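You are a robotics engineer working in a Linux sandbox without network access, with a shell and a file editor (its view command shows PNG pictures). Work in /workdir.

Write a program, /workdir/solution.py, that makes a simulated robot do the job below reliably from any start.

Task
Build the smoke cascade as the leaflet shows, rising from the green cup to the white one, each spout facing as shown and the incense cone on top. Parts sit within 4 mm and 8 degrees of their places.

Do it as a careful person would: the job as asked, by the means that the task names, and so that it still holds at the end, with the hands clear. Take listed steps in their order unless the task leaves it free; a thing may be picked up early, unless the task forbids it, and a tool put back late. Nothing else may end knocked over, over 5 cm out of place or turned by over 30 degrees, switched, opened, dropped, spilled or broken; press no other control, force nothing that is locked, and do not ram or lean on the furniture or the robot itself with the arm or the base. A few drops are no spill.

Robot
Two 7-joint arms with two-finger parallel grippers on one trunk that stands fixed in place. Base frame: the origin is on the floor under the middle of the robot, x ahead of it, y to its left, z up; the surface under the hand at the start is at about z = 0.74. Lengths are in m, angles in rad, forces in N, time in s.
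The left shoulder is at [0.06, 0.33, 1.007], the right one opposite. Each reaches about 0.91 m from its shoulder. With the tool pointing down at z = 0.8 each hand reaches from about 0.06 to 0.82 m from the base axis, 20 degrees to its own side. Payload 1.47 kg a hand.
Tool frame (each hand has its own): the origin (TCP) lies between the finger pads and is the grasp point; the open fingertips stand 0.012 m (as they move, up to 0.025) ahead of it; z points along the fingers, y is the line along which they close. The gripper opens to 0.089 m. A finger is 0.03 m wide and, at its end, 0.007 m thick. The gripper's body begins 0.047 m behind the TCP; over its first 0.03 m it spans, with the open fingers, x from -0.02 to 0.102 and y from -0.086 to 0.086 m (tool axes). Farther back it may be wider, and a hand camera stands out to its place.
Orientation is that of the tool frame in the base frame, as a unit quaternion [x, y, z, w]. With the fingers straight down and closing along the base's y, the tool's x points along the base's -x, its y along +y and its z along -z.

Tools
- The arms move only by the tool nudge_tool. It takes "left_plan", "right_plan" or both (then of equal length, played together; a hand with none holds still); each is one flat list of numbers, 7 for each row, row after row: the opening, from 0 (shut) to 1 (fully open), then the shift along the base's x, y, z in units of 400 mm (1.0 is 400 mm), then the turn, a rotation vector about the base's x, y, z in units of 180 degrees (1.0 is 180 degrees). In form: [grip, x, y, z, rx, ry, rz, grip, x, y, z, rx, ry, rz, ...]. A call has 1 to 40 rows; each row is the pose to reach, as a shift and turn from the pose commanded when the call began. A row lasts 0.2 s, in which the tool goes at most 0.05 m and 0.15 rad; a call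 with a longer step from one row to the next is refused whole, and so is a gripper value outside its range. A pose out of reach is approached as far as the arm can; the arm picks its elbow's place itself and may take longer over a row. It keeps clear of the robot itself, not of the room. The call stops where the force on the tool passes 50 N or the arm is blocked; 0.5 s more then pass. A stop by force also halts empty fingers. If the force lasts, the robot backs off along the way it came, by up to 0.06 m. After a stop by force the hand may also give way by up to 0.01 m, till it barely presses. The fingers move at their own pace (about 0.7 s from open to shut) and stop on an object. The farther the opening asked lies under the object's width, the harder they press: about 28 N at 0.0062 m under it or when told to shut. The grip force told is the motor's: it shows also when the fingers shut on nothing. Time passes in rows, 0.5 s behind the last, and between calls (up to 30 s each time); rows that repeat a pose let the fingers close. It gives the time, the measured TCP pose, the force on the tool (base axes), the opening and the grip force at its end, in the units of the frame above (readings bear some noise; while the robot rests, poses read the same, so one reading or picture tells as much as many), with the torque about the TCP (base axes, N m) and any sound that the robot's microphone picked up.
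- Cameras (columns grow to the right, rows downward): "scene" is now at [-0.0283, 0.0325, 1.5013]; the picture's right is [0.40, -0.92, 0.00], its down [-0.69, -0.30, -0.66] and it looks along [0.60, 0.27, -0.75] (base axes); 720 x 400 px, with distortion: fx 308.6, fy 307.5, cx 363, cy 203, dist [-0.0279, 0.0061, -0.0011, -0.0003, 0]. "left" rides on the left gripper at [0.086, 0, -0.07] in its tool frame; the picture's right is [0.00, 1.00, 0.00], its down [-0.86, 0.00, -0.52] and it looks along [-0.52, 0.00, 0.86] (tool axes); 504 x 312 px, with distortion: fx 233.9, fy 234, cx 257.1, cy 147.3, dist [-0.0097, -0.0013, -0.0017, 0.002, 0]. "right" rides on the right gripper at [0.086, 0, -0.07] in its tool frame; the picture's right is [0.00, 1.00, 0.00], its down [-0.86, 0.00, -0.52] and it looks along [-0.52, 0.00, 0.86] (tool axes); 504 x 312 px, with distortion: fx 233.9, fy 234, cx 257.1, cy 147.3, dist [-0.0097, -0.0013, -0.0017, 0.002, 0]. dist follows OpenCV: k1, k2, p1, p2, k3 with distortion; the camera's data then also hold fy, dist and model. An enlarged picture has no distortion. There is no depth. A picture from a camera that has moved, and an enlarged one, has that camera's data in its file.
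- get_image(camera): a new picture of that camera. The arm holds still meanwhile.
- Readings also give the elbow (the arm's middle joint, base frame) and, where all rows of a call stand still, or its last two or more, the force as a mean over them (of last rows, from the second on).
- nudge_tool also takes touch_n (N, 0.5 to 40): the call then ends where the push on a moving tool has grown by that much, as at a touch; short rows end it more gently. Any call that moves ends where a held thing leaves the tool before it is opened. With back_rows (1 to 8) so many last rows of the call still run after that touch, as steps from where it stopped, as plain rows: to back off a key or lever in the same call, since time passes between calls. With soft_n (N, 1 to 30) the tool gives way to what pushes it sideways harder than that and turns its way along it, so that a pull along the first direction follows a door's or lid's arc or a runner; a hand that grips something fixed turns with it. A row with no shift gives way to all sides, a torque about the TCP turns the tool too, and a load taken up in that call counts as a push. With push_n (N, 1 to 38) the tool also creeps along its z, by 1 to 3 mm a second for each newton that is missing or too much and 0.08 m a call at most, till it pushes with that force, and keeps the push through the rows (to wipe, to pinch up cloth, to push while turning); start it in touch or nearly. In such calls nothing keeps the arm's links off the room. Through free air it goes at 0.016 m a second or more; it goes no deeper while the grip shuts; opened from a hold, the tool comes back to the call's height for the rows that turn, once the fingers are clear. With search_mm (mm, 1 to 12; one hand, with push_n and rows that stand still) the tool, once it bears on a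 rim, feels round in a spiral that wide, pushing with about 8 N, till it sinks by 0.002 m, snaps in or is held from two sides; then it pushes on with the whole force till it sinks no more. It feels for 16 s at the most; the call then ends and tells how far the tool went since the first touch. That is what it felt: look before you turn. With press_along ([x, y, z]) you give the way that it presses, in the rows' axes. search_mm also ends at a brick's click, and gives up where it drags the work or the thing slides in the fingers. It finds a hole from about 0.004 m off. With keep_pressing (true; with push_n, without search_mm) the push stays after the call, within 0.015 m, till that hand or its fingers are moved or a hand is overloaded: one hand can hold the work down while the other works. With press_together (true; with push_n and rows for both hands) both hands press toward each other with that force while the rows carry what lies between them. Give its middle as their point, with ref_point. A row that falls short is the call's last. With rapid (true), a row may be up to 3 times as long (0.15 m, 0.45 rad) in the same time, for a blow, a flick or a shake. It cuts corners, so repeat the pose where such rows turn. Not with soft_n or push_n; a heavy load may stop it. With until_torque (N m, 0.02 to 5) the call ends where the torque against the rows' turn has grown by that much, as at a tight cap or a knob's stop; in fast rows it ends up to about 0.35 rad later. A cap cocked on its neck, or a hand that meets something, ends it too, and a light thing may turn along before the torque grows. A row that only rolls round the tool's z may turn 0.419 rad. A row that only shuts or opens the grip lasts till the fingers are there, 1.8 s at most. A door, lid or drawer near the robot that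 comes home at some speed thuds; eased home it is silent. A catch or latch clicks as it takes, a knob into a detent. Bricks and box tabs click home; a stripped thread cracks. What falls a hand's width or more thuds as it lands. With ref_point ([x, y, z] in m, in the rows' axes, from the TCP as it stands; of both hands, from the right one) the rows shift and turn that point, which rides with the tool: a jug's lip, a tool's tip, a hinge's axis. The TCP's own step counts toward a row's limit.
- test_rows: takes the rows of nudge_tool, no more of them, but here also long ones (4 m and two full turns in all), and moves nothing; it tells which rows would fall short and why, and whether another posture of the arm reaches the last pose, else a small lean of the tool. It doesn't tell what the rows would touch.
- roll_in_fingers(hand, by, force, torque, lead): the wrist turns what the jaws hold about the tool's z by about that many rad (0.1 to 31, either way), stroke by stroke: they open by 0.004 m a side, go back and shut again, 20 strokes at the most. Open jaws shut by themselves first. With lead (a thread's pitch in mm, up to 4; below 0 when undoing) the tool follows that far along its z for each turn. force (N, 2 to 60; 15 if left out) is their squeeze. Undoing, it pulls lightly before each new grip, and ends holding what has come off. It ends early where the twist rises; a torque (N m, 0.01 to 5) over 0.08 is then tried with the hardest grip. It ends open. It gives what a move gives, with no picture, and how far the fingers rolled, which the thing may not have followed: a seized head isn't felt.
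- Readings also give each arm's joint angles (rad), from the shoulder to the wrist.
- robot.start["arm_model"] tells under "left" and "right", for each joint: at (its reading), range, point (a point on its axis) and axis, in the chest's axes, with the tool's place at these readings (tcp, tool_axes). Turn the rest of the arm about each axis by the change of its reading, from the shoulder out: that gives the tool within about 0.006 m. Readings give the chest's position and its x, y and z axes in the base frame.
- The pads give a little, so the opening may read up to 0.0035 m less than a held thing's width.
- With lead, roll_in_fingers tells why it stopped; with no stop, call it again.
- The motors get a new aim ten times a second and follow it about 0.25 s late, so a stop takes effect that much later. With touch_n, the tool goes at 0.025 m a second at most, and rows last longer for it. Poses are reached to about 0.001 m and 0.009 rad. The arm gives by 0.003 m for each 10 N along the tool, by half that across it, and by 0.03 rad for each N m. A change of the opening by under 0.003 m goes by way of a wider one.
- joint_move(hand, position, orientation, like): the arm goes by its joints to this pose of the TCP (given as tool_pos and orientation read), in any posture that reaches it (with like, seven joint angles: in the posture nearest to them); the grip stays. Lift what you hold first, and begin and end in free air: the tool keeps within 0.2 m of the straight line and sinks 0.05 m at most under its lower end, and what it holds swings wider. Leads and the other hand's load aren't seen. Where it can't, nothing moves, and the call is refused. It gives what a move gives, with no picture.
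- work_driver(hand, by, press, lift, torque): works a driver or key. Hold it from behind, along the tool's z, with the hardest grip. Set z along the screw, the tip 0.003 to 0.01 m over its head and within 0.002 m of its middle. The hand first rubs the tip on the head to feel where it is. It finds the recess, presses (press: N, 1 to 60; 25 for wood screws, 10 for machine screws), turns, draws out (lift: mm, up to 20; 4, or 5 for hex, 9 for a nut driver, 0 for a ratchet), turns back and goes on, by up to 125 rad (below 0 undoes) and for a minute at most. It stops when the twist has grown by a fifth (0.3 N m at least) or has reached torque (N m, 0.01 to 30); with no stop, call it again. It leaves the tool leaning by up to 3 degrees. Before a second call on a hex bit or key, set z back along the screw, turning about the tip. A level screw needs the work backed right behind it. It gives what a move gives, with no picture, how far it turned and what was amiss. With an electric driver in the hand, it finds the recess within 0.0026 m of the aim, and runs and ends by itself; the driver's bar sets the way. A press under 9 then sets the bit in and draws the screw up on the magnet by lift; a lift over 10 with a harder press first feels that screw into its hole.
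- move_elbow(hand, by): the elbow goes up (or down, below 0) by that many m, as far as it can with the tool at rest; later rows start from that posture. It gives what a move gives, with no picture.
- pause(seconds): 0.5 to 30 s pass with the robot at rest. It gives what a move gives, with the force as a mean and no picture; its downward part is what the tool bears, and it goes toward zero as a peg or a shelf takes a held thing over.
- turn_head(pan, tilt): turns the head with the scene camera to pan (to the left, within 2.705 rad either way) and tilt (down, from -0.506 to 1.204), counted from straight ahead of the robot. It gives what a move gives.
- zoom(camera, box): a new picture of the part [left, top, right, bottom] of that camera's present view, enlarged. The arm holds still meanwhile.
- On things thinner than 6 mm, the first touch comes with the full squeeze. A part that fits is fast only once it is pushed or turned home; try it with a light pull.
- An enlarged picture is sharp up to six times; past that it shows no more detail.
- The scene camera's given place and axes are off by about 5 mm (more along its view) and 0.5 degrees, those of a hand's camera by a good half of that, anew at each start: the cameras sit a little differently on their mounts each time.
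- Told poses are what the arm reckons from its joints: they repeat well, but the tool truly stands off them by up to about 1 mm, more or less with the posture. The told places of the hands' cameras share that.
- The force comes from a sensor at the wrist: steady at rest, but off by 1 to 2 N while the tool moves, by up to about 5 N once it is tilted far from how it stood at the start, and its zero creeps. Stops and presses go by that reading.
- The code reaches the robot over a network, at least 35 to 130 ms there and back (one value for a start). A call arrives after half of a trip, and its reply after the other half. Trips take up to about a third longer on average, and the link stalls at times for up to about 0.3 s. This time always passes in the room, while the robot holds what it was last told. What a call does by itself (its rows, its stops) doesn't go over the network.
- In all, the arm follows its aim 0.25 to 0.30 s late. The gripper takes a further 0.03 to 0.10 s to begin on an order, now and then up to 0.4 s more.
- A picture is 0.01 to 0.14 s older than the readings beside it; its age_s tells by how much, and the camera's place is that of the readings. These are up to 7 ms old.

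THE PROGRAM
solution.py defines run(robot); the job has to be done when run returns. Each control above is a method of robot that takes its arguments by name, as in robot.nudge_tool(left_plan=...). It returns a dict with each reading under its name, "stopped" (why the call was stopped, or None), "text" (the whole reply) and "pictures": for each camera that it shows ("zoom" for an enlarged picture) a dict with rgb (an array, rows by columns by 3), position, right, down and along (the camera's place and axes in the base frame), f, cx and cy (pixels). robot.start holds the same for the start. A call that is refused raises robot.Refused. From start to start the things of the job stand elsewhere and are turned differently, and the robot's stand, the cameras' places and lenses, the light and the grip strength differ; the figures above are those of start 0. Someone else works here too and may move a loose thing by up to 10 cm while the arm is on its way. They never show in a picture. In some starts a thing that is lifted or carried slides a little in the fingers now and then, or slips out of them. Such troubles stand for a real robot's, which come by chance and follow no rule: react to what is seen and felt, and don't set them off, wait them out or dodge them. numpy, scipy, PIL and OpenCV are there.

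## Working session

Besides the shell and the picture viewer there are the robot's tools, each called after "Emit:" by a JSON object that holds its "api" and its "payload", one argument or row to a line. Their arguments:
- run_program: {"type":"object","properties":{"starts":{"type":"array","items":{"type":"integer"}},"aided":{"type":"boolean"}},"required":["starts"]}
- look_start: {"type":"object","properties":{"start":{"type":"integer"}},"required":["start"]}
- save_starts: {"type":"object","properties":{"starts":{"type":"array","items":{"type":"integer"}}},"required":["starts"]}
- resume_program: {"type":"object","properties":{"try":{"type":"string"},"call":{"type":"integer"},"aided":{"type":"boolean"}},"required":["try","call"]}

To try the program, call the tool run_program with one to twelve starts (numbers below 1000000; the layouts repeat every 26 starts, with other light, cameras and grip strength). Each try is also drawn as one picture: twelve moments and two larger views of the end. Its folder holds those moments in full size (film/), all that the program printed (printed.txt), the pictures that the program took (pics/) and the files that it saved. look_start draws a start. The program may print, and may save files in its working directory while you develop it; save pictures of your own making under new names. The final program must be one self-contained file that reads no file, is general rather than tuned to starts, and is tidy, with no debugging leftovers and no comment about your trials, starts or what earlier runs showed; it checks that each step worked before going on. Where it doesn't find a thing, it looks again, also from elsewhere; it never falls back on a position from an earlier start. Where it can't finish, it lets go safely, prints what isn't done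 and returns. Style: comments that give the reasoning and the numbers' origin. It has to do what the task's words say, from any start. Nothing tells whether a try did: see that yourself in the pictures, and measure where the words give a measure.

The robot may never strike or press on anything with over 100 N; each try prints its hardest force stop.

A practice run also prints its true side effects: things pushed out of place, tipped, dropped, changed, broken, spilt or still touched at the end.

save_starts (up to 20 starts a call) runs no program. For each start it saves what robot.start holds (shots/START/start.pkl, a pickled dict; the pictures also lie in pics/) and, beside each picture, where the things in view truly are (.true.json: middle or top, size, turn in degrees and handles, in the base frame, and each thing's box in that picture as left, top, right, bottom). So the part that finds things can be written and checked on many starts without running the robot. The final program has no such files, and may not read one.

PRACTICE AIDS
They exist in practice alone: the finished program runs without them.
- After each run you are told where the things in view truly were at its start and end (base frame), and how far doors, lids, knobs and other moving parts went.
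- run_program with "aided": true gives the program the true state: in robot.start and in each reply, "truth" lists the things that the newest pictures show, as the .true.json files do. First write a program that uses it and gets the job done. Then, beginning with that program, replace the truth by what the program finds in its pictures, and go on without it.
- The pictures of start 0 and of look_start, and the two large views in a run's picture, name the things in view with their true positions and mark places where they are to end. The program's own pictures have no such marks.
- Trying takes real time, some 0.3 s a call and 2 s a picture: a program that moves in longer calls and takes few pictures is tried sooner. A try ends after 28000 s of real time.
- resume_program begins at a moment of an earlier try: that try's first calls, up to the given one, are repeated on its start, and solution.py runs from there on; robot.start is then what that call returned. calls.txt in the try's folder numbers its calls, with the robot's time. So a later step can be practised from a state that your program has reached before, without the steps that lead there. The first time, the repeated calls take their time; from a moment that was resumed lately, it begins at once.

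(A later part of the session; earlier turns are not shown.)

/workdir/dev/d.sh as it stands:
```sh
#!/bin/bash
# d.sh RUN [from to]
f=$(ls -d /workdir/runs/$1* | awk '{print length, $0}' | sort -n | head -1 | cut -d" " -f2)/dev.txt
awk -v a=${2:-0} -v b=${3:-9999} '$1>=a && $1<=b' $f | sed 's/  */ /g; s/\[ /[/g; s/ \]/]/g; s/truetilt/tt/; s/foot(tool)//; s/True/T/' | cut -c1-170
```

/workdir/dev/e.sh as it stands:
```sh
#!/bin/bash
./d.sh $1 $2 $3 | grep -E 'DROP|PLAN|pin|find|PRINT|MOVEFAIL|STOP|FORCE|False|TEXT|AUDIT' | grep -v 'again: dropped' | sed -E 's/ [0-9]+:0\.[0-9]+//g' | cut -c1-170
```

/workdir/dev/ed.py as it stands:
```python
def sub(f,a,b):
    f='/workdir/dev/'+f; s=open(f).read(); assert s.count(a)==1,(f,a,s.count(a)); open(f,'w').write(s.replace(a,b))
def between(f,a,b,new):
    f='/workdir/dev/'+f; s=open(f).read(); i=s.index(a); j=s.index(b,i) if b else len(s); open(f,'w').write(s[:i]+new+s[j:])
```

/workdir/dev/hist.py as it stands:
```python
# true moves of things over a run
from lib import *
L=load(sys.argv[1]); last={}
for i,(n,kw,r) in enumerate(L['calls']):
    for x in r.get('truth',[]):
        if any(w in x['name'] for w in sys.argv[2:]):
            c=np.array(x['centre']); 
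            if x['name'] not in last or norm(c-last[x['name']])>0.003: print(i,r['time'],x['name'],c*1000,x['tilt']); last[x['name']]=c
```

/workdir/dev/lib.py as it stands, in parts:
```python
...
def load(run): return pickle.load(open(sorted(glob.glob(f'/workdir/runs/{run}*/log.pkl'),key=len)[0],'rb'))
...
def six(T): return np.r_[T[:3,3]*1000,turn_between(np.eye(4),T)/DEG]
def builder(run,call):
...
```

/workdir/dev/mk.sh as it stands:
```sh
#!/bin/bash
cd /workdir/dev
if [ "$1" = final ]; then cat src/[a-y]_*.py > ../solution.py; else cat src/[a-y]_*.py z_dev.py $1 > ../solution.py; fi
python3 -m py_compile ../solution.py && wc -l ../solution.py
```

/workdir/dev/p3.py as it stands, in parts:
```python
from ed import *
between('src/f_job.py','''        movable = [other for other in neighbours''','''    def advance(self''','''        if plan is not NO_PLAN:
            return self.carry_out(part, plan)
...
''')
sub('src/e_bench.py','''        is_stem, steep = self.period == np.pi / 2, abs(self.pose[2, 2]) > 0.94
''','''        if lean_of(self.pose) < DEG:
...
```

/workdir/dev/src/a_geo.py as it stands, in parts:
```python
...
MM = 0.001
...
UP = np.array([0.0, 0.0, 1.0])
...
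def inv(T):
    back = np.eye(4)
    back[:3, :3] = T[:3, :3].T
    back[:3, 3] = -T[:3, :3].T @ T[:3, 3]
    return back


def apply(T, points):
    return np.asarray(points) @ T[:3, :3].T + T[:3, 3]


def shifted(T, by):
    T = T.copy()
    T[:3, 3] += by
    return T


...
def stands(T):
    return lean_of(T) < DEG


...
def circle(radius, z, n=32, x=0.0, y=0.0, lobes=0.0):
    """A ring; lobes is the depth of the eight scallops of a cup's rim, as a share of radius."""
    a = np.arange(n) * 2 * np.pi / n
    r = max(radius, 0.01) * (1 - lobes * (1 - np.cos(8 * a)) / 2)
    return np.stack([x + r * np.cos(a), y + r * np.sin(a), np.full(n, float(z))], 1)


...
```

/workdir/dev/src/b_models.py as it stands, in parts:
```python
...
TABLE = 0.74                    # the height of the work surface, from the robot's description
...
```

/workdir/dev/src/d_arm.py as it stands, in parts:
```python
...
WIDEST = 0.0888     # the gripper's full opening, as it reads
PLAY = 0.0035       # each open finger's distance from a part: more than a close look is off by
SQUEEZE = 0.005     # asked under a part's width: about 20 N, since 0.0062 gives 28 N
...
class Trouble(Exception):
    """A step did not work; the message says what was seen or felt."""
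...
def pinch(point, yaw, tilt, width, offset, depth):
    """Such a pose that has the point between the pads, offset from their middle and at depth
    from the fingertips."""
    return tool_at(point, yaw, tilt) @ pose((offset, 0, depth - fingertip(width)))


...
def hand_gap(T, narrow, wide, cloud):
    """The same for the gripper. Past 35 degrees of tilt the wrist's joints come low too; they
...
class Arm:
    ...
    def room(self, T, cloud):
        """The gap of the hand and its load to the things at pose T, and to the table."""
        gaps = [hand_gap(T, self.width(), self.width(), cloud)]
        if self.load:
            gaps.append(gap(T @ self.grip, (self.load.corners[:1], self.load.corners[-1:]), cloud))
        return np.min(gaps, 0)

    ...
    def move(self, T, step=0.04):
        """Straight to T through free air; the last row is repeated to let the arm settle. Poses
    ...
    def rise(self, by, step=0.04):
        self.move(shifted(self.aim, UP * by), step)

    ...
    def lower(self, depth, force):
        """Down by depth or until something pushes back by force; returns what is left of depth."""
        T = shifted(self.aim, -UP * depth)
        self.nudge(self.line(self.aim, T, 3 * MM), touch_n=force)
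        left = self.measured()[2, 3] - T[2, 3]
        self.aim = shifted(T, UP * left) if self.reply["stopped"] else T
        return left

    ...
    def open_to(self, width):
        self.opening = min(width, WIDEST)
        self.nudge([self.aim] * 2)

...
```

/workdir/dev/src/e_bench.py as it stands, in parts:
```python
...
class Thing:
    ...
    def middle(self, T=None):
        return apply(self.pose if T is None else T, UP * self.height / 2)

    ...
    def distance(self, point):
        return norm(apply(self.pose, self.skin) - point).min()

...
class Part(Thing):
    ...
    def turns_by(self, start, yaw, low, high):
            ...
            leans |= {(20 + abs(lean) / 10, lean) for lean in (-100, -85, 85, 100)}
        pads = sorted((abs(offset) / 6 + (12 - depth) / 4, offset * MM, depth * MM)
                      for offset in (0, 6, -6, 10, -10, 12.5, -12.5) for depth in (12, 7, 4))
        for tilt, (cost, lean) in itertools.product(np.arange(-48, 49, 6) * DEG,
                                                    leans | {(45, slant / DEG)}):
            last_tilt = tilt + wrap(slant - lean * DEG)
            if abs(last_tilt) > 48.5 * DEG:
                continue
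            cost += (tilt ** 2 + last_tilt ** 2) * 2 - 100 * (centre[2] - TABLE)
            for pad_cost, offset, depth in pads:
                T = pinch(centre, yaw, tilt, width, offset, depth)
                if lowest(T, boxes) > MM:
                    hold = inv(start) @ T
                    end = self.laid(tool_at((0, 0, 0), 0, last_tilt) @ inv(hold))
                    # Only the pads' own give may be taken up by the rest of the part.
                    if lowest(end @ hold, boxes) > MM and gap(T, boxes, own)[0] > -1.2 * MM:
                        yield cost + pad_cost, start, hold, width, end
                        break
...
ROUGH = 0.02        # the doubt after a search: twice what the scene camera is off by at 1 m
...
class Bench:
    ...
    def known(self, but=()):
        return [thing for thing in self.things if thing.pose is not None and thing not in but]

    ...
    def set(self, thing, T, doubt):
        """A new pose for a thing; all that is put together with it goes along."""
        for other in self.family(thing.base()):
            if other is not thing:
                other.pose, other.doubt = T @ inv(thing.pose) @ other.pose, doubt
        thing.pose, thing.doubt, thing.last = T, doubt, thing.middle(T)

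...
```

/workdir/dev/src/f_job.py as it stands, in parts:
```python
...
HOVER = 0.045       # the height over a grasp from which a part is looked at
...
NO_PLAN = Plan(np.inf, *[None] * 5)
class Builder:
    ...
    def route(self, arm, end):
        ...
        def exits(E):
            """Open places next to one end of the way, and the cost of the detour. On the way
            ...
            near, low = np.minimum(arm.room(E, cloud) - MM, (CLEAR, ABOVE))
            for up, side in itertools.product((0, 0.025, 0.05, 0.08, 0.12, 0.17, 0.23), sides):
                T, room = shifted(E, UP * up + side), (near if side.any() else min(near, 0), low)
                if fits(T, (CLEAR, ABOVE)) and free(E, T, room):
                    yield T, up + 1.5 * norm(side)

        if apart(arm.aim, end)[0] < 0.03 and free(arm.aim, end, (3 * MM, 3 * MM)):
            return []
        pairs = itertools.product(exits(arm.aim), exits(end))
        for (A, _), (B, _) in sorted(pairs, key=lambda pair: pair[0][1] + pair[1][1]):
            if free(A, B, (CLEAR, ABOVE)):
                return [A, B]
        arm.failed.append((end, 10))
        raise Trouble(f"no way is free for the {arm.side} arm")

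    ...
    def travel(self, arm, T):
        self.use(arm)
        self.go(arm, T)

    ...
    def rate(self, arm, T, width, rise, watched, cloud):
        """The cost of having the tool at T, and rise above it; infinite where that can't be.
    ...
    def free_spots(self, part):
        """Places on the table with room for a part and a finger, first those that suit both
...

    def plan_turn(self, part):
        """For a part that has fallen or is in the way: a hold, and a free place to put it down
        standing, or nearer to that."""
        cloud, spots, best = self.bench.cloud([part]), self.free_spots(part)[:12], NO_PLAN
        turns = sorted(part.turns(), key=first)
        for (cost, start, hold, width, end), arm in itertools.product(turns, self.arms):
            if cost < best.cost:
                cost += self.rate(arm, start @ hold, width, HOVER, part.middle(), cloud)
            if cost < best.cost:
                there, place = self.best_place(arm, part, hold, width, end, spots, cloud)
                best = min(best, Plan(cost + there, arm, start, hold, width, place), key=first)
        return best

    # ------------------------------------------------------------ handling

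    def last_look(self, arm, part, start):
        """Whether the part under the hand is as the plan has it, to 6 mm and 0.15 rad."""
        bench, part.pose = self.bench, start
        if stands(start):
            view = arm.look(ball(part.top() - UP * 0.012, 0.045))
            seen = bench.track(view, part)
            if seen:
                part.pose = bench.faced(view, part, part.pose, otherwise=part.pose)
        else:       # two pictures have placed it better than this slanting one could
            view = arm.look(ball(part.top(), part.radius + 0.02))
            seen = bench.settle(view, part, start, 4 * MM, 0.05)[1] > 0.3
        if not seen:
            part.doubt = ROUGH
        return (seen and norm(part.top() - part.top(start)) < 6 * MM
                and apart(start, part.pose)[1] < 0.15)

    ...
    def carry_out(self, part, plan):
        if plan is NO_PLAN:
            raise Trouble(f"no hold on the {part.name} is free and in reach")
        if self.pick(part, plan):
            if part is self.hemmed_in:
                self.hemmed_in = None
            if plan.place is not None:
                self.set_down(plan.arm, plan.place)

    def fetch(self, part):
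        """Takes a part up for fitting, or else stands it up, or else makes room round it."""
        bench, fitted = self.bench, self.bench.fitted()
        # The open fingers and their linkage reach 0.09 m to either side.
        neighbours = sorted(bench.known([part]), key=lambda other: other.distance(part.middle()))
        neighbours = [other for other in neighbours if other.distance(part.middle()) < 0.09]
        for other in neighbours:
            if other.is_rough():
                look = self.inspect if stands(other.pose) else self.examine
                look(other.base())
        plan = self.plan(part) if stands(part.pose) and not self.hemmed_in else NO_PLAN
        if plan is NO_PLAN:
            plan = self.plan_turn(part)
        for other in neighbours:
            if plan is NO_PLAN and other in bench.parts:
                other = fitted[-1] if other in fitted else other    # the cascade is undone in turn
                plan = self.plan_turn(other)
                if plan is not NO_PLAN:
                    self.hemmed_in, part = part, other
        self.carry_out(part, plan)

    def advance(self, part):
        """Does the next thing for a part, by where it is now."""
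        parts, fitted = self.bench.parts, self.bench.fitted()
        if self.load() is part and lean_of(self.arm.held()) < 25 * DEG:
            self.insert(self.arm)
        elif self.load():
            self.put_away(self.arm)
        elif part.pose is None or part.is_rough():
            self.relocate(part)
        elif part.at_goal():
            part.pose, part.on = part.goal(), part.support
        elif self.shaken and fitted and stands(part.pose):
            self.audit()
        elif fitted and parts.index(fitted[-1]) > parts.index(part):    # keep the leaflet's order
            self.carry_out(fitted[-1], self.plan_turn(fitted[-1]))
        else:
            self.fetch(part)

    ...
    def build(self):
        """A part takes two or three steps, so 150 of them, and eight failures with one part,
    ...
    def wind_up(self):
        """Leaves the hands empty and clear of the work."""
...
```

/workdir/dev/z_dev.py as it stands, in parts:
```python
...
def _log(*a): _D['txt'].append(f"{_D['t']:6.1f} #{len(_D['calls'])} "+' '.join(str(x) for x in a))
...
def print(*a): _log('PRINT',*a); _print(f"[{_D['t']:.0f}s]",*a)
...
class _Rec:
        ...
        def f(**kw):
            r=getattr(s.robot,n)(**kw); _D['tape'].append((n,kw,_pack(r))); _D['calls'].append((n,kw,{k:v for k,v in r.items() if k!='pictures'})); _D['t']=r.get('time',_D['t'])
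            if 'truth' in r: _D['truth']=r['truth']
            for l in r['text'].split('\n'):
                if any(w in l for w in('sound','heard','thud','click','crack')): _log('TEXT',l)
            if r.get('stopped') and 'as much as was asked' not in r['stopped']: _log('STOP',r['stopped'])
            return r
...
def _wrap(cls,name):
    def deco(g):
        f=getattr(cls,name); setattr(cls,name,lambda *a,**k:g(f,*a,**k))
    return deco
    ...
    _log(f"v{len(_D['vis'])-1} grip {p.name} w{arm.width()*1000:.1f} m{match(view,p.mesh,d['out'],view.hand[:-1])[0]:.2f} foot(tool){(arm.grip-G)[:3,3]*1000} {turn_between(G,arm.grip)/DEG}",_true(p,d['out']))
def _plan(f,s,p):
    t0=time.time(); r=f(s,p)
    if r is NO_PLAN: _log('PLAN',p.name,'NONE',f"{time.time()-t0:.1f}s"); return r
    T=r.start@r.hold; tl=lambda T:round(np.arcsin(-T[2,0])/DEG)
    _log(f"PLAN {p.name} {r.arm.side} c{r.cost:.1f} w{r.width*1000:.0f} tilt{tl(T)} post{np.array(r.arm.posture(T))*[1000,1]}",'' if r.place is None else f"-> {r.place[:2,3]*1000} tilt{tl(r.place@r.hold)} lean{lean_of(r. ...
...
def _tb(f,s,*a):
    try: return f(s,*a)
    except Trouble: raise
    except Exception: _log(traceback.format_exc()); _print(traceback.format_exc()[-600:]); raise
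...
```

```bash
cd /workdir/dev; cat src/a_geo.py
```

```text
"""Builds the smoke cascade: four stems and cups in the basin, then the collar and the cone.

The cameras give no depth, but each thing has a known shape and rests on a known level. So it is
found by laying the outline of its model on the edges of a picture: roughly from the head, then
to a millimetre or two from the hand that is to work there. A part is looked at before it is
taken, between the fingers and after it is let go, and it is felt home by the force at the wrist.
What has been moved or dropped is sought, stood up if need be, and fitted anew.

Lengths are in m and angles in rad, unless they are marked otherwise. A pose is a 4 x 4 matrix.
A thing's own frame has its origin under its middle, on the face that it stands on, and z up.
"""

import collections
import contextlib
import copy
import itertools
import operator

import cv2
import numpy as np
from scipy.spatial import cKDTree
from scipy.spatial.transform import Rotation

MM = 0.001
DEG = np.pi / 180
UP = np.array([0.0, 0.0, 1.0])
first, second = operator.itemgetter(0), operator.itemgetter(1)


# ---------------------------------------------------------------- poses

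def pose(shift=(0, 0, 0), turn=(0, 0, 0)):
    """A pose from a position and a rotation vector."""
    T = np.eye(4)
    T[:3, :3] = cv2.Rodrigues(np.array(turn, float))[0]
    T[:3, 3] = shift
    return T


def upright(x, y, z, yaw=0.0):
    return pose((x, y, z), (0, 0, yaw))


def inv(T):
    back = np.eye(4)
    back[:3, :3] = T[:3, :3].T
    back[:3, 3] = -T[:3, :3].T @ T[:3, 3]
    return back


def apply(T, points):
    return np.asarray(points) @ T[:3, :3].T + T[:3, 3]


def shifted(T, by):
    T = T.copy()
    T[:3, 3] += by
    return T


def turned(T, turn, about):
    """T turned by a rotation vector about a point, both in the base frame."""
    return pose(about, turn) @ pose(-np.asarray(about)) @ T


def turn_between(A, B):
    """The rotation vector, in base axes, that takes A's orientation to B's."""
    return Rotation.from_matrix(B[:3, :3] @ A[:3, :3].T).as_rotvec()


def apart(A, B):
    """The distance and the angle between two poses."""
    return np.array([norm((A - B)[:3, 3]), norm(turn_between(A, B))])


def swing(a, b):
    """The shortest rotation vector that takes direction a to direction b."""
    axis = np.cross(a, b)
    return unit(axis) * np.arctan2(norm(axis), np.dot(a, b))


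def yaw_of(T):
    return np.arctan2(T[1, 0] - T[0, 1], T[0, 0] + T[1, 1])


def lean_of(T):
    return np.arccos(np.clip(T[2, 2], -1, 1))


def stands(T):
    return lean_of(T) < DEG


def wrap(angle, period=2 * np.pi):
    return (angle + period / 2) % period - period / 2


def norm(v):
    return np.linalg.norm(v, axis=-1)


def unit(v):
    return v / np.maximum(norm(v), 1e-12)[..., None]


def grid(*axes):
    return np.stack(np.meshgrid(*axes, indexing="ij"), -1).reshape(-1, len(axes))


def level_grid(reach, step):
    steps = np.arange(-round(reach / step), round(reach / step) + 1) * step
    return grid(steps, steps, [0.0])


def ball(centre, radius):
    """Six points that span a ball."""
    return centre + np.vstack([np.eye(3), -np.eye(3)]) * radius


# ---------------------------------------------------------------- meshes

class Mesh:
    """Skins stretched over stacks of rings, and lines drawn on them (all given in mm). An edge
    whose faces meet at more than sharp degrees is a crease, which shows from every side."""

    def __init__(self, stacks, lines=(), sharp=60):
        vertices, faces, count = [], [], 0
        for stack in stacks:
            stack = np.array(stack, float)
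            index = count + np.arange(stack[..., 0].size).reshape(stack.shape[:2])
            a, b = index[:-1], np.roll(index, -1, 1)[:-1]
            d, c = index[1:], np.roll(index, -1, 1)[1:]
            faces += [np.stack(t, -1).reshape(-1, 3) for t in ((a, b, c), (a, c, d))]
            vertices.append(stack.reshape(-1, 3))
            count += index.size
        lines = np.array(lines, float).reshape(-1, 3)
        self.V = np.vstack(vertices + [lines]) * MM
        self.F = np.vstack(faces)
        self.lines = count + np.arange(len(lines)).reshape(-1, 2)
        corners = self.V[self.F]
        cross = np.cross(corners[:, 1] - corners[:, 0], corners[:, 2] - corners[:, 0])
        self.normal = cross / np.maximum(norm(cross), 1e-30)[:, None]
        self.centre = corners.mean(1)
        # After sorting, the two faces that share an edge follow each other.
        ends = np.sort(self.F[:, [0, 1, 1, 2, 2, 0]].reshape(-1, 2), 1)
        order = np.lexsort(ends.T)
        pair = np.flatnonzero((ends[order[1:]] == ends[order[:-1]]).all(1))
        self.edges = ends[order[pair]]
        self.sides = np.stack([order[pair] // 3, order[pair + 1] // 3], 1)
        self.crease = self.normal[self.sides].prod(1).sum(1) < np.cos(sharp * DEG)

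    def moved(self, T):
        mesh = copy.copy(self)
        mesh.V, mesh.centre = apply(T, self.V), apply(T, self.centre)
        mesh.normal = self.normal @ T[:3, :3].T
        return mesh

    def facing(self, eye):
        return ((eye - self.centre) * self.normal).sum(1) > 0

    def hides(self, eye, points):
        """Which of the points this mesh covers as seen from eye (all in its own frame). A face
        has to be 0.4 mm nearer than a point, so that it doesn't hide its own edges."""
        front = self.facing(eye)
        a, b, c = (self.V[self.F[front, k]] - eye for k in range(3))
        rays = points - eye
        hit = np.ones((len(rays), len(a)), bool)
        for p, q in ((a, b), (b, c), (c, a)):
            hit &= rays @ np.cross(p, q).T <= 0
        ray, face = np.nonzero(hit)
        normal = self.normal[front][face]
        share = (normal * a[face]).sum(1) / ((normal * rays[ray]).sum(1) - 1e-15)
        hidden = np.zeros(len(rays), bool)
        hidden[ray[(share > 0) & ((1 - share) * norm(rays[ray]) > 0.4 * MM)]] = True
        return hidden

    def cloud(self, spacing):
        """Points about spacing apart on the skin, the face that it stands on left out."""
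        faces = self.V[self.F[self.centre[:, 2] > 0.1 * MM]]
        cuts = np.ceil(norm(faces - np.roll(faces, 1, 1)).max(1) / spacing).astype(int)
        points = []
        for n in np.unique(cuts):
            shares = np.array([(i, j, n - i - j) for i in range(n + 1) for j in range(n + 1 - i)])
            points.append((shares / n @ faces[cuts == n]).reshape(-1, 3))
        points = np.vstack(points)
        return points[np.unique(np.round(points / spacing), axis=0, return_index=True)[1]]


def circle(radius, z, n=32, x=0.0, y=0.0, lobes=0.0):
    """A ring; lobes is the depth of the eight scallops of a cup's rim, as a share of radius."""
    a = np.arange(n) * 2 * np.pi / n
    r = max(radius, 0.01) * (1 - lobes * (1 - np.cos(8 * a)) / 2)
    return np.stack([x + r * np.cos(a), y + r * np.sin(a), np.full(n, float(z))], 1)


def square(half, z, n=32, x=0.0, y=0.0):
    ring = circle(1, 0, n)
    return ring / np.abs(ring).max(1, keepdims=True) * half + [x, y, z]


def oblong(a, b, z, cut=0.01, steps=2):
    """A ring of half sides a and b whose corners are cut, or with more steps rounded."""
    t = (np.arange(4)[:, None] + np.linspace(0, 1, steps)).ravel() * np.pi / 2
    sx, sy = np.repeat([1, -1, -1, 1], steps), np.repeat([1, 1, -1, -1], steps)
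    return np.stack([sx * (a - cut) + cut * np.cos(t), sy * (b - cut) + cut * np.sin(t),
                     np.full(len(t), float(z))], 1)


def capped(rings):
    """A stack of rings with both ends closed."""
    def shrunk(ring):
        return ring.mean(0) + (ring - ring.mean(0)) * 1e-3

    rings = [np.array(ring, float) for ring in rings]
    return [shrunk(rings[0])] + rings + [shrunk(rings[-1])]


def block(x0, x1, y0, y1, z0, z1):
    return capped([[(x0, y0, z), (x1, y0, z), (x1, y1, z), (x0, y1, z)] for z in (z0, z1)])


def lathe(profile, n=32):
    """The stack of a round body, from its profile as (radius, height)."""
    return [circle(r, z, n) for r, z in profile]


def loop(points):
    return list(zip(points, np.roll(points, -1, 0)))
```

```bash
cd /workdir/dev; cat > x9.py <<'E'
# resume from a logged state: RESUME=(run,call); stops after STEPS steps
RESUME=('035_start48',241); STEPS=8
def _resumed(robot):
    st=pickle.load(open(f'/workdir/runs/{RESUME[0]}/log.pkl','rb'))['states'][RESUME[1]]
    robot.start={**robot.start,'pictures':st['cams'],'head pan, tilt':[0,0]}
    for k,v in st['arms'][0]['reply'].items(): robot.start.setdefault(k,v)
    b=Builder(robot); N={t.name:t for t in b.bench.things}
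    for n,(P,d,on,last) in st['things'].items(): N[n].pose,N[n].doubt,N[n].on,N[n].last=P,d,on and N[on],last
    b.spots=st['spots']
    for n,P in st['origins'].items(): N[n].origin=P
    for a,s in zip(b.arms,st['arms']):
        a.__dict__.update(s); a.load=s['load'] and N[s['load']]
        if st['arm']==a.side: b.arm=a
    try: b.build()
    except Trouble as e: print('Stopped',e)
    except StopIteration: pass
    b.wind_up()
_run=_resumed
_n=[0]
@_wrap(Builder,'advance')
def _(f,s,p):
    _n[0]+=1
    if _n[0]>STEPS: raise StopIteration
    return f(s,p)
E
python3 - <<'E'
from ed import *
sub('src/f_job.py','''    # ------------------------------------------------------------ handling
''','''    def plan_drag(self, part):
        """For a part that lies too near to something for a finger to get between: the arm, its
        tool's pose with the fingertips on the part's top, and the shift that makes most room."""
        cloud, skin = self.bench.cloud([part]), apply(part.pose, part.skin)
        top = skin[skin[:, 2] > skin[:, 2].max() - MM].mean(0)
        others, best = cKDTree(cloud[:, :3]), (np.inf, None, None, None)
        for shift in circle(0.03, 0, 16):       # a finger, its backing and its play take 0.02 m
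            gaps = [others.query(skin + shift * t)[0].min() for t in (0, 0.1, 0.3, 0.6, 1)]
            if min(gaps) < gaps[0] - MM or gaps[-1] < gaps[0] + 5 * MM:
                continue
            for arm, turn, offset in itertools.product(self.arms, range(4), (0, 6, -6, 10, -10)):
                yaw = np.arctan2(shift[1], shift[0]) + turn * np.pi / 2
                T = pinch(top, yaw, 0, 3 * MM, offset * MM, 0)
                cost = abs(offset) / 6 - 300 * gaps[-1]
                for P in T, shifted(T, shift):
                    if cost < best[0]:
                        cost += self.rate(arm, P, 3 * MM, HOVER, top, cloud)
                best = min(best, (cost, arm, T, shift), key=first)
        return best[1:]

    # ------------------------------------------------------------ handling

    def drag(self, part):
        """Draws a part into the open with the fingertips; False if there is no room for that."""
        arm, T, shift = self.plan_drag(part)
        if arm:
            arm.open_to(3 * MM)
            self.travel(arm, shifted(T, UP * 0.02))
            if abs(arm.lower(0.03, force=3) - 0.01) < 5 * MM:       # it is the part that is felt
                arm.move(shifted(arm.aim, shift), step=5 * MM)
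                self.bench.set(part, shifted(part.pose, shift / 2), ROUGH)
            else:
                arm.failed.append((T, 10))
            part.doubt = ROUGH
            arm.rise(HOVER)
        return arm is not None
''')
sub('src/f_job.py','''        if plan is NO_PLAN:
            plan = self.plan_turn(part)
        for other''','''        if plan is NO_PLAN:
            plan = self.plan_turn(part)
        if plan is NO_PLAN and not stands(part.pose) and self.drag(part):
            return
        for other''')
E
cat > q5.py <<'E'
from lib import *
b,N=builder('035_start48',241)
H=N['stem holder'].pose
t0=time.time(); arm,T,sh=b.plan_drag(N['short stem']); print(arm.side,six(inv(H)@T),sh@H[:3,:3],time.time()-t0)
print(hand_gap(T,0.003,0.01,b.bench.cloud([N['short stem']])))
E
python3 q5.py; ./mk.sh x9.py
```

```text
2200 ../solution.pyTraceback (most recent call last):
  File "/workdir/dev/q5.py", line 4, in <module>
    t0=time.time(); arm,T,sh=b.plan_drag(N['short stem']); print(arm.side,six(inv(H)@T),sh@H[:3,:3],time.time()-t0)
                                                                 ^^^^^^^^
AttributeError: 'NoneType' object has no attribute 'side'
```

```bash
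cd /workdir/dev; sed -i 's/241/255/' q5.py; python3 q5.py; sed -i "s/241); STEPS=8/255); STEPS=7/" x9.py; ./mk.sh x9.py; sed -n 252,257p ../runs/035_start48/calls.txt; grep -n "#25[0-9]" ../runs/035_start48/dev.txt | cut -c1-100
```

```text
left [  28.69   42.27   36.09  124.19 -130.3     0.  ] [ 0.    0.03 -0.  ] 0.31171131134033203
[0.   0.01]
2200 ../solution.py
252 475.8 s nudge_tool
253 478.2 s nudge_tool
254 479.5 s nudge_tool
255 481.1 s nudge_tool
256 483.4 s nudge_tool
257 486.3 s nudge_tool
104: 478.2 #253 lower 30.0 left 9.7 F[-0.3, 0.6, 0.5] touch side[0.3 0.4]
105: 481.1 #255 PLAN short stem NONE 0.8s
106: 481.1 #255 PRINT Trying again: no hold on the short stem is free and in reach.
107: 481.1 #255 STATE
108: 486.3 #258 v63 find short stem True 5.5s lean89 err [-0.4 -1.   0.8] -18.7 truetilt 90
```

Emit:
{"api": "resume_program", "payload": {
  "try": "035_start48",
  "call": 255,
  "aided": true
}}

```text
start 48: the program ran to its end; ended at 578 s after 44 calls; force stops 0; side effects: none; picture: runs/036_start48/film.png
truly, at the start (base frame, m): black basin middle [0.563, -0.119, 0.753], turned -69.0 degrees; shortest stem middle [0.655, 0.221, 0.773], turned -87.0 degrees; green spouted cup middle [0.386, -0.089, 0.756], turned 97.0 degrees; short stem middle [0.65, 0.312, 0.785], turned -87.0 degrees; yellow spouted cup middle [0.487, 0.418, 0.756], turned -136.0 degrees; long stem middle [0.657, 0.175, 0.797], turned -87.0 degrees; blue spouted cup middle [0.509, -0.285, 0.756], turned -116.0 degrees; longest stem middle [0.653, 0.266, 0.809], turned -87.0 degrees; white spouted cup middle [0.442, 0.205, 0.756], turned -178.0 degrees; brass cone collar middle [0.664, -0.348, 0.753], turned -99.0 degrees; incense cone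 middle [0.717, -0.32, 0.758], turned -82.0 degrees; raw paste bar middle [0.449, 0.845, 0.746], turned -90.0 degrees; wooden punch middle [0.545, 0.845, 0.756], turned -90.0 degrees; raw paste bar middle [0.496, 0.845, 0.746], turned -90.0 degrees; raw paste bar middle [0.402, 0.845, 0.746], turned -90.0 degrees; wooden punch middle [0.593, 0.845, 0.756], turned -90.0 degrees
truly, at the end (base frame, m): black basin middle [0.563, -0.119, 0.753], turned -69.0 degrees; shortest stem middle [0.562, -0.167, 0.773], turned 21.0 degrees; green spouted cup middle [0.556, -0.169, 0.803], turned -159.0 degrees; short stem middle [0.597, 0.27, 0.746], turned 3.0 degrees; yellow spouted cup middle [0.487, 0.418, 0.756], turned -136.0 degrees; long stem middle [0.657, 0.175, 0.797], turned -87.0 degrees; blue spouted cup middle [0.509, -0.285, 0.756], turned -116.0 degrees; longest stem middle [0.402, 0.001, 0.801], turned -150.0 degrees; white spouted cup middle [0.442, 0.205, 0.756], turned -178.0 degrees; brass cone collar middle [0.664, -0.348, 0.753], turned -99.0 degrees; incense cone middle [0.717, -0.32, 0.758], turned -82.0 degrees
Traceback (most recent call last):
  File "solution.py", line 2164, in _tb
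    try: return f(s,*a)
                ~^^^^^^
  File "solution.py", line 2020, in build
    self.advance(part)
    ~~~~~~~~~~~~^^^^^^
  File "solution.py", line 2106, in <lambda>
    f=getattr(cls,name); setattr(cls,name,lambda *a,**k:g(f,*a,**k))
                                                        ~^^^^^^^^^^
  File "solution.py", line 2199, in _
    if _n[0]>STEPS: raise StopIteration
                    ^^^^^^^^^^^^^^^^^^^
StopIteration
```

```bash
cd /workdir/dev; ./d.sh 036_start48
```

```text
 485.7 #3 v0 find short stem T 1.4s lean89 err [-0.9 -1.6 0.] -28.2 tt 90
 488.9 #5 v1 track stem holder T m0.86 sh0.56 d[-0.5 -0.3] 0.2 err [-0.9 -2.9 0.] -0.1 tt 0
 493.7 #7 v2 track stem holder T m0.84 sh0.56 d[0.2 3.6] -0.2 err [-0.7 0.7 0.] -0.3 tt 0
 493.7 #7 v3 pin short stem T 2.0s lean90 up3.0 err [0.5 -0.3 3.7] -24.0 tt 90 90:0.85 89:0.79 90:0.83 79:0.61 84:0.67 88:0.34 98:0.54 37:0.50 90:0.83
 493.7 #7 PLAN short stem NONE 0.4s
 505.1 #11 lower 30.0 left 8.2 F[-0.3, 0.3, 1.0] touch side[-0.3 -0.3]
 510.7 #15 v5 find short stem T 1.5s lean92 err [-2.4 0.2 2.4] -23.1 tt 90
 513.9 #17 v6 track stem holder T m0.80 sh0.73 d[-0.9 -1.] 0.1 err [-1.7 -0.2 0.] -0.2 tt 0
 518.2 #19 v7 track stem holder T m0.78 sh0.53 d[1.8 1.8] -0.1 err [0.1 1.6 0.] -0.3 tt 0
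 518.2 #19 v8 pin short stem T 2.1s lean90 up0.0 err [-0.6 0.8 0.] -0.1 tt 90 90:0.76 90:0.76 75:0.40 90:0.82 90:0.83 85:0.54 82:0.40 86:0.45 81:0.41
 518.2 #19 PLAN short stem NONE 0.4s
 530.1 #23 lower 30.0 left 12.0 F[-0.4, 0.7, 1.0] touch side[-0. 0.4]
 536.5 #27 v10 find short stem T 1.4s lean89 err [-0.9 0.1 1.5] 1.4 tt 90
 540.5 #29 v11 track stem holder T m0.78 sh0.49 d[-2.1 -1.7] -0.1 err [-2. -0.1 0.] -0.4 tt 0
 544.8 #31 v12 track stem holder T m0.83 sh0.49 d[2.3 1.7] 0.0 err [0.3 1.5 0.] -0.3 tt 0
 544.8 #31 v13 pin short stem T 2.1s lean90 up0.0 err [0.3 0.3 0.] -0.2 tt 90 90:0.81 90:0.81 90:0.82 90:0.82 90:0.81 88:0.75 90:0.81 82:0.57 86:0.67
 544.8 #31 PLAN short stem NONE 0.5s
 556.8 #35 lower 30.0 left 12.1 F[-0.2, 0.5, 0.9] touch side[0.5 0.1]
 562.4 #39 v15 find short stem T 1.5s lean96 err [0.1 -0.1 5.7] 43.3 tt 90
 565.5 #41 v16 track stem holder T m0.81 sh0.41 d[-2.2 -1.6] 0.1 err [-1.9 -0. 0.] -0.2 tt 0
 569.8 #43 v17 track stem holder T m0.85 sh0.47 d[2.2 1.2] -0.1 err [0.3 1.2 0.] -0.3 tt 0
 569.8 #43 v18 pin short stem T 2.1s lean90 up0.0 err [-0.2 0.2 0.] 0.1 tt 90 90:0.84 90:0.84 90:0.84 90:0.84 90:0.84 83:0.62 87:0.72 30:0.28 90:0.84
 569.8 #43 Traceback (most recent call last):
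 577.5 #44 real 86
```

```bash
cd /workdir/dev; python3 - <<'E'
from ed import *
sub('src/f_job.py','''                arm.move(shifted(arm.aim, shift), step=5 * MM)
''','''                arm.rise(-1.5 * MM)                                 # this presses with 5 N
                arm.move(shifted(arm.aim, shift), step=5 * MM)
''')
E
sed -i "s/STEPS=7/STEPS=6/" x9.py; sed -i 's/    except Trouble: raise/    except (Trouble,StopIteration): raise/' z_dev.py; ./mk.sh x9.py; python3 hist.py 036_start48 "short stem" | head -20
```

```text
2201 ../solution.py
0 482.9 short stem [620. 269. 746.] 90
11 507.4 short stem [615. 269. 746.] 90
23 532.4 short stem [606. 270. 746.] 90
35 559.0 short stem [597. 270. 746.] 90
```

Emit:
{"api": "resume_program", "payload": {
  "try": "035_start48",
  "call": 255,
  "aided": true
}}

```text
start 48: the program ran to its end; ended at 582 s after 53 calls; force stops 0; side effects: none; picture: runs/037_start48/film.png
truly, at the start (base frame, m): black basin middle [0.563, -0.119, 0.753], turned -69.0 degrees; shortest stem middle [0.655, 0.221, 0.773], turned -87.0 degrees; green spouted cup middle [0.386, -0.089, 0.756], turned 97.0 degrees; short stem middle [0.65, 0.312, 0.785], turned -87.0 degrees; yellow spouted cup middle [0.487, 0.418, 0.756], turned -136.0 degrees; long stem middle [0.657, 0.175, 0.797], turned -87.0 degrees; blue spouted cup middle [0.509, -0.285, 0.756], turned -116.0 degrees; longest stem middle [0.653, 0.266, 0.809], turned -87.0 degrees; white spouted cup middle [0.442, 0.205, 0.756], turned -178.0 degrees; brass cone collar middle [0.664, -0.348, 0.753], turned -99.0 degrees; incense cone middle [0.717, -0.32, 0.758], turned -82.0 degrees; raw paste bar middle [0.449, 0.845, 0.746], turned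 -90.0 degrees; wooden punch middle [0.545, 0.845, 0.756], turned -90.0 degrees; raw paste bar middle [0.496, 0.845, 0.746], turned -90.0 degrees; raw paste bar middle [0.402, 0.845, 0.746], turned -90.0 degrees; wooden punch middle [0.593, 0.845, 0.756], turned -90.0 degrees
truly, at the end (base frame, m): black basin middle [0.563, -0.119, 0.753], turned -69.0 degrees; shortest stem middle [0.562, -0.167, 0.773], turned 21.0 degrees; green spouted cup middle [0.556, -0.169, 0.803], turned -159.0 degrees; short stem middle [0.401, -0.08, 0.777], turned -150.0 degrees; yellow spouted cup middle [0.487, 0.418, 0.756], turned -136.0 degrees; long stem middle [0.657, 0.175, 0.797], turned -87.0 degrees; blue spouted cup middle [0.509, -0.285, 0.756], turned -116.0 degrees; longest stem middle [0.402, 0.001, 0.801], turned -150.0 degrees; white spouted cup middle [0.442, 0.205, 0.756], turned -178.0 degrees; brass cone collar middle [0.664, -0.348, 0.753], turned -99.0 degrees; incense cone middle [0.717, -0.32, 0.758], turned -82.0 degrees
```

```bash
cd /workdir/dev; ./d.sh 037_start48 | grep -v track | cut -c1-120;  python3 hist.py 037_start48 "short stem" | head -20; python3 - <<'E'
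import pickle
C=pickle.load(open('/workdir/runs/037_start48/log.pkl','rb'))['calls']
for i in range(9,26):
    n,kw,r=C[i]; print(i+1,n,r.get('left_tool_pos'),r.get('left_wrist_force'),r.get('left_ft_torque'))
E
```

```text
 485.6 #3 v0 find short stem T 1.5s lean89 err [-1. -1.5 0.] -28.3 tt 90
 493.6 #7 v3 pin short stem T 1.9s lean90 up3.6 err [0.5 -0.3 4.1] -26.7 tt 90 89:0.85 90:0.85 91:0.84 91:0.84 94:0.65 1
 493.6 #7 PLAN short stem NONE 0.5s
 505.0 #11 lower 30.0 left 7.9 F[-0.4, 0.3, 1.1] touch side[0. 0.2]
 511.7 #16 v5 find short stem T 1.4s lean98 err [1.7 -0.4 7.1] 2.7 tt 90
 519.0 #20 v8 pin short stem T 2.0s lean90 up0.0 err [0.3 0.1 0.] -34.9 tt 90 90:0.83 89:0.78 90:0.84 90:0.84 90:0.77 87
 519.0 #20 PLAN short stem left c6.0 w12 tilt-48 post[177.9 1.8] -> [400. -80.] tilt42 lean0 0.3s
 529.9 #25 lower 25.0 left 0.1 F[-0.4, 0.7, 1.0] touch side[0. 0.4]
 542.6 #31 lower 30.0 left 11.8 F[-0.5, 0.6, 0.8] touch side[0.3 -0.1]
 551.1 #38 PLAN short stem right c1.3 w12 tilt0 post[157.3 0.1] 0.1s
 567.2 #45 lower 25.0 left 0.8 F[0.1, 0.4, -0.2] side[0.8 1.]
 573.7 #49 lower 30.0 left 10.2 F[-0.1, 0.3, 0.0] touch side[1. 0.9]
 581.6 #53 real 77
0 482.8 short stem [620. 269. 746.] 90
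12 508.3 short stem [591. 269. 746.] 90
26 532.8 short stem [590. 270. 774.] 90
27 535.0 short stem [590. 270. 799.] 90
28 538.6 short stem [455. -37. 915.] 0
29 540.2 short stem [399. -80. 795.] 0
30 542.6 short stem [399. -80. 777.] 0
46 570.1 short stem [399. -80. 805.] 0
47 571.2 short stem [401. -81. 797.] 0
48 573.7 short stem [401. -80. 777.] 0
10 nudge_tool [0.6093, 0.2683, 0.7996] [-0.4, 0.5, 0.5] [-0.07, -0.04, 0.01]
11 nudge_tool [0.6092, 0.2681, 0.7773] [-0.4, 0.3, 1.1] [-0.06, -0.08, 0.01]
12 nudge_tool [0.6094, 0.2681, 0.7773] [-0.5, 0.5, 2.7] [-0.05, -0.09, 0.02]
13 nudge_tool [0.5799, 0.2686, 0.7773] [0.3, 0.9, 3.6] [-0.02, -0.05, 0.02]
14 nudge_tool [0.5795, 0.2684, 0.8208] [-0.2, 0.5, 0.4] [-0.08, -0.03, 0.0]
15 nudge_tool [0.6439, 0.2692, 0.9667] [-0.3, 0.5, 0.4] [-0.08, -0.03, 0.01]
16 zoom None None None
17 nudge_tool [0.5979, 0.2693, 0.9044] [-0.2, 0.7, 0.4] [-0.1, -0.03, 0.01]
18 zoom None None None
19 nudge_tool [0.5891, 0.2633, 0.9037] [-0.3, 0.5, 0.4] [-0.07, -0.04, 0.0]
20 zoom None None None
21 nudge_tool [0.5892, 0.2632, 0.9039] [-0.5, 0.6, 0.5] [-0.09, -0.06, 0.01]
22 nudge_tool [0.5889, 0.3038, 0.8139] [-0.6, 0.3, 0.5] [0.03, -0.02, 0.04]
23 zoom None None None
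24 nudge_tool [0.5885, 0.3043, 0.7929] [-0.3, 0.3, 0.5] [0.03, 0.0, 0.01]
25 nudge_tool [0.5886, 0.3041, 0.7683] [-0.4, 0.7, 1.0] [0.02, -0.02, 0.03]
26 nudge_tool [0.5886, 0.3041, 0.7683] [-0.5, 0.6, 0.6] [0.02, -0.01, 0.02]
```

```bash
cd /workdir/dev; ./e.sh 035_start33 | grep -n -A60 'DROP incense' | cut -c1-140 | grep -v AUDIT | head -60
```

```text
69:1079.8 #594 DROP incense cone at [591. -9.6 956.6] basin 64.72478333335083
70-1081.6 #596 v135 find incense cone T 2.1s lean136 err [24.5 -2.4 22.1] 0.0 tt 90
71-1091.7 #600 v137 track basin False m0.37 sh0.20 d[-0. 0.8] -0.3 err [-1.6 0.8 1.] 0.1 tt 0
72-1091.7 #600 v138 pin incense cone False 4.5s lean67 up6.4 err [0.8 -2.9 4.3] 0.0 tt 90
73-1101.8 #602 v140 find incense cone T 2.6s lean86 err [-3.2 3.3 -6.5] 0.0 tt 90
74-1119.8 #608 v143 pin incense cone False 4.9s lean89 up9.9 err [-1.3 -0.1 1.8] -0.0 tt 90
75-1139.2 #612 v145 find incense cone False 2.1s 
76-1149.3 #619 v149 find incense cone False 14.5s 
77-1169.5 #622 v150 find incense cone T 2.0s lean50 err [-1.6 -0.6 1.8] -0.0 tt 90
78-1179.1 #626 v153 pin incense cone T 4.6s lean88 up10.4 err [-1.3 -1.1 2.4] 0.0 tt 90
79-1179.1 #626 PLAN incense cone NONE 0.7s
80-1179.1 #626 PLAN collar left c0.0 w24 tilt0 post[107.4 1.9] -> [480. -160.] tilt0 lean0 5.3s
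81-1213.6 #638 PLAN incense cone NONE 0.7s
82-1213.6 #638 PLAN white cup right c-14.5 w56 tilt0 post[115. -0.1] -> [560. -120.] tilt0 lean0 4.4s
83-1251.3 #653 PLAN incense cone NONE 0.7s
84-1251.3 #653 PLAN longest stem left c-11.9 w12 tilt0 post[120.1 0.7] -> [520. 280.] tilt0 lean0 0.4s
85-1283.3 #669 PLAN incense cone NONE 0.7s
86-1283.3 #669 PLAN blue cup left c-12.1 w55 tilt0 post[153.2 -0.] -> [480. 200.] tilt0 lean0 5.1s
87-1301.0 #677 PRINT Trying again: the fingers shut to 49.3 mm and missed the blue cup.
88-1303.9 #680 v159 find incense cone T 1.8s lean31 err [-1.3 0.3 3.7] 0.0 tt 90
89-1312.1 #684 v162 pin incense cone T 3.9s lean88 up10.8 err [-1. -1.2 2.8] 0.0 tt 90
90-1312.1 #684 PLAN incense cone NONE 0.6s
91-1312.1 #684 PLAN blue cup left c-12.1 w48 tilt6 post[161.6 1.9] -> [480. 200.] tilt6 lean0 5.4s
92-1343.7 #697 PLAN incense cone NONE 0.6s
93-1343.7 #697 PLAN long stem left c-7.1 w12 tilt6 post[175.2 2.3] -> [560. 360.] tilt6 lean0 0.5s
94-1370.6 #712 PLAN incense cone NONE 0.6s
95-1370.6 #712 PLAN yellow cup right c-9.7 w63 tilt0 post[69.2 -0.] -> [680. -80.] tilt0 lean0 4.2s
96-1405.1 #728 PLAN incense cone NONE 0.6s
97-1405.1 #728 PLAN short stem right c-3.1 w12 tilt6 post[81.9 1.9] -> [600. -200.] tilt6 lean0 0.7s
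98-1432.2 #742 PLAN incense cone NONE 0.6s
99-1432.2 #742 PLAN green cup right c-7.3 w61 tilt0 post[56.8 -0.4] -> [680. -200.] tilt0 lean0 4.2s
100-1449.1 #750 PRINT Trying again: the fingers shut to 55.4 mm and missed the green cup.
101-1452.2 #753 v169 find incense cone T 1.8s lean101 err [-2.3 -4.8 -8.1] -0.0 tt 90
102-1460.3 #757 v172 pin incense cone False 2.8s lean89 up8.7 err [-1.4 0.2 0.5] -0.0 tt 90
103-1465.2 #759 v174 find incense cone T 1.4s lean35 err [-0.9 -1.1 2.5] -0.0 tt 90
104-1472.7 #763 v177 pin incense cone False 2.7s lean89 up8.9 err [-1.5 0.1 0.7] 0.0 tt 90
105-1480.2 #765 v179 find incense cone T 1.8s lean106 err [4.3 -0.5 -8.1] -0.0 tt 90
106-1484.1 #767 v180 track basin False m0.55 sh0.41 d[0.2 1.] -0.5 err [-0.8 1.2 1.] -0.3 tt 0
107-1489.5 #769 v182 pin incense cone False 2.9s lean89 up9.4 err [-1.1 0.5 1.] -0.0 tt 90
108-1498.6 #776 v187 find incense cone False 13.3s 
109-1517.7 #779 v188 find incense cone T 1.6s lean64 err [-2. -0.4 -1.] -0.0 tt 90
110-1525.9 #783 v191 pin incense cone False 2.9s lean91 up9.6 err [-1. -0.9 1.1] -0.0 tt 90
111-1530.9 #785 v193 find incense cone False 2.0s 
112-1536.4 #787 v194 find incense cone False 1.9s 
113-1541.6 #789 v195 find incense cone False 1.1s 
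114-1545.5 #791 v196 find incense cone T 1.7s lean81 
115-1553.7 #795 v199 pin incense cone False 1.4s lean72 up12.3
116-1564.2 #799 v201 find incense cone False 1.4s 
117-1569.6 #801 v202 find incense cone False 0.8s 
118-1579.2 #805 v203 find incense cone False 1.4s 
119-1584.6 #807 v204 find incense cone False 1.1s 
120-1592.6 #811 v205 find incense cone False 1.4s 
121-1601.4 #815 v206 find incense cone T 1.4s lean69 
122-1610.0 #819 v209 pin incense cone False 1.4s lean79 up-10.1
123-1620.8 #823 v211 find incense cone False 1.3s 
124-1625.2 #825 v212 find incense cone False 0.9s 
125-1633.8 #829 v213 find incense cone False 1.3s 
126-1638.3 #831 v214 find incense cone False 1.0s 
127-1638.3 #831 PRINT Trying again: the incense cone is not to be seen.
128-1642.5 #833 v215 find incense cone False 1.6s 
```

```bash
cd /workdir/dev; python3 - <<'E'
from ed import *
sub('src/e_bench.py','''            cost += (tilt ** 2 + last_tilt ** 2) * 2 - 100 * (centre[2] - TABLE)
''','''            # A hold high up on the part leaves the fingers more room, and lets it hang steadily.
            cost += (tilt ** 2 + last_tilt ** 2) * 2 + 100 * (own[:, 2].max() - centre[2])
''')
sub('src/f_job.py','''        pairs = itertools.product(exits(arm.aim), exits(end))
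''','''        # A load's box may cut into a neighbour; then it leaves as the hand came, straight up.
        ways_out = list(exits(arm.aim)) or [(shifted(arm.aim, UP * 0.1), 0)]
        pairs = itertools.product(ways_out, exits(end))
''')
between('src/f_job.py','''    def plan_turn(self, part):''','''        turns = sorted''','''    def plan_turn(self, part, gone=()):
        """For a part that has fallen or is in the way: a hold, and a free place to put it down
        standing, or nearer to that. The things in gone are taken to be out of the way."""
        cloud, spots, best = self.bench.cloud([part, *gone]), self.free_spots(part)[:12], NO_PLAN
''')
between('src/f_job.py','''    def plan_drag(self, part):''','''    # ------------------------------------------------------------ handling''','''    def plan_drag(self, part, gone=()):
        """For a fallen part that is too near to something for a finger to get between: the arm,
        its tool's pose with the fingertips on the part, and the shift that makes most room."""
        cloud, skin = self.bench.cloud([part, *gone]), apply(part.pose, part.skin)
        top = skin[skin[:, 2] > skin[:, 2].max() - MM].mean(0)
        others, least, best = cKDTree(cloud[:, :3]), np.inf, None
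        for shift in circle(0.03, 0, 16):       # a finger needs 0.018 m with its backing and play
            gaps = [others.query(skin + shift * t)[0].min() for t in (0, 0.1, 0.3, 0.6, 1)]
            if stands(part.pose) or min(gaps) < gaps[0] - MM or gaps[-1] < gaps[0] + 5 * MM:
                continue
            for arm, turn, offset in itertools.product(self.arms, range(4), (0, 6, -6, 10, -10)):
                yaw = np.arctan2(shift[1], shift[0]) + turn * np.pi / 2
                T, cost = pinch(top, yaw, 0, SHUT, offset * MM, 0), abs(offset) / 6 - 300 * gaps[-1]
                for P in T, shifted(T, shift):
                    cost += self.rate(arm, P, SHUT, HOVER, top, cloud) if cost < least else 0
                if cost < least:
                    least, best = cost, (arm, T, shift)
        return best

''')
between('src/f_job.py','''    def drag(self, part):''','''    def last_look''','''    def drag(self, part, arm, T, shift):
        """Draws a part into the open, if the fingertips meet it within 5 mm of its height."""
        arm.open_to(SHUT)
        self.travel(arm, shifted(T, UP * 0.02))
        if abs(arm.lower(0.03, force=3) - 0.01) > 5 * MM:
            arm.failed.append((T, 10))
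            raise Trouble(f"the {part.name} is not felt where it was seen")
        arm.rise(-1.5 * MM)         # this presses with 3 to 5 N, so that it follows the fingers
        arm.move(shifted(arm.aim, shift), step=5 * MM)
        self.bench.set(part, shifted(part.pose, shift), ROUGH)
        arm.rise(HOVER)

''')
between('src/f_job.py','''        if plan is NO_PLAN and not stands(part.pose) and self.drag''','''    def advance''','''        if plan is NO_PLAN:
            self.make_room(part, [other for other in neighbours if other in self.bench.parts])
        else:
            self.carry_out(part, plan)

    def make_room(self, part, neighbours):
        """Drags a part out of a tight place, or else puts one of its neighbours elsewhere. The
        cascade is undone from the top, and only if that will help."""
        drag, fitted = self.plan_drag(part), self.bench.fitted()
        if drag:
            self.drag(part, *drag)
            return
        movable = [other for other in neighbours if other not in fitted]
        if movable != neighbours and (self.plan_drag(part, fitted)
                                      or self.plan_turn(part, fitted) is not NO_PLAN):
            movable.append(fitted[-1])
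        for other in movable:
            plan = self.plan_turn(other)
            if plan is not NO_PLAN:
                self.hemmed_in = part
                self.carry_out(other, plan)
                return
        raise Trouble(f"no hold on the {part.name} is free and in reach")

''')
sub('src/f_job.py','''        bench, fitted = self.bench, self.bench.fitted()
        # The open fingers and their linkage reach 0.09 m to either side.
        neighbours = sorted(bench.known([part]), key=lambda other: other.distance(part.middle()))
        neighbours = [other for other in neighbours if other.distance(part.middle()) < 0.09]
''','''        # The open fingers and their linkage reach 0.09 m to either side.
        others = sorted(self.bench.known([part]), key=lambda other: other.distance(part.middle()))
        neighbours = [other for other in others if other.distance(part.middle()) < 0.09]
''')
sub('src/d_arm.py','''PLAY = 0.0035 ''','''SHUT = 0.003        # the least opening at which the fingers don't press on each other
PLAY = 0.0035 ''')
E
cat ed.py; grep -n "def fetch" -A42 src/f_job.py; awk 'length>100' src/*.py; sed -i 's/def _plan(f,s,p):/def _plan(f,s,p,*a):/; s/t0=time.time(); r=f(s,p)$/t0=time.time(); r=f(s,p,*a)/' z_dev.py; cat >> z_dev.py <<'E'
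@_wrap(Builder,'drag')
def _(f,s,p,arm,T,sh): _log('PLAN drag',p.name,arm.side,sh*1000); return f(s,p,arm,T,sh)
E
grep -n "_plan(f" -A1 z_dev.py
```

```text
def sub(f,a,b):
    f='/workdir/dev/'+f; s=open(f).read(); assert s.count(a)==1,(f,a,s.count(a)); open(f,'w').write(s.replace(a,b))
def between(f,a,b,new):
    f='/workdir/dev/'+f; s=open(f).read(); i=s.index(a); j=s.index(b,i) if b else len(s); open(f,'w').write(s[:i]+new+s[j:])
603:    def fetch(self, part):
604-        """Takes a part up for fitting, or else stands it up, or else makes room round it."""
605-        # The open fingers and their linkage reach 0.09 m to either side.
606-        others = sorted(self.bench.known([part]), key=lambda other: other.distance(part.middle()))
607-        neighbours = [other for other in others if other.distance(part.middle()) < 0.09]
608-        for other in neighbours:
609-            if other.is_rough():
610-                look = self.inspect if stands(other.pose) else self.examine
611-                look(other.base())
612-        plan = self.plan(part) if stands(part.pose) and not self.hemmed_in else NO_PLAN
613-        if plan is NO_PLAN:
614-            plan = self.plan_turn(part)
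615-        if plan is NO_PLAN:
616-            self.make_room(part, [other for other in neighbours if other in self.bench.parts])
617-        else:
618-            self.carry_out(part, plan)
619-
620-    def make_room(self, part, neighbours):
621-        """Drags a part out of a tight place, or else puts one of its neighbours elsewhere. The
622-        cascade is undone from the top, and only if that will help."""
623-        drag, fitted = self.plan_drag(part), self.bench.fitted()
624-        if drag:
625-            self.drag(part, *drag)
626-            return
627-        movable = [other for other in neighbours if other not in fitted]
628-        if movable != neighbours and (self.plan_drag(part, fitted)
629-                                      or self.plan_turn(part, fitted) is not NO_PLAN):
630-            movable.append(fitted[-1])
631-        for other in movable:
632-            plan = self.plan_turn(other)
633-            if plan is not NO_PLAN:
634-                self.hemmed_in = part
635-                self.carry_out(other, plan)
636-                return
637-        raise Trouble(f"no hold on the {part.name} is free and in reach")
638-
639-    def advance(self, part):
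640-        """Does the next thing for a part, by where it is now."""
641-        parts, fitted = self.bench.parts, self.bench.fitted()
642-        if self.load() is part and lean_of(self.arm.held()) < 25 * DEG:
643-            self.insert(self.arm)
644-        elif self.load():
645-            self.put_away(self.arm)
61:def _plan(f,s,p,*a):
62-    t0=time.time(); r=f(s,p,*a)
```

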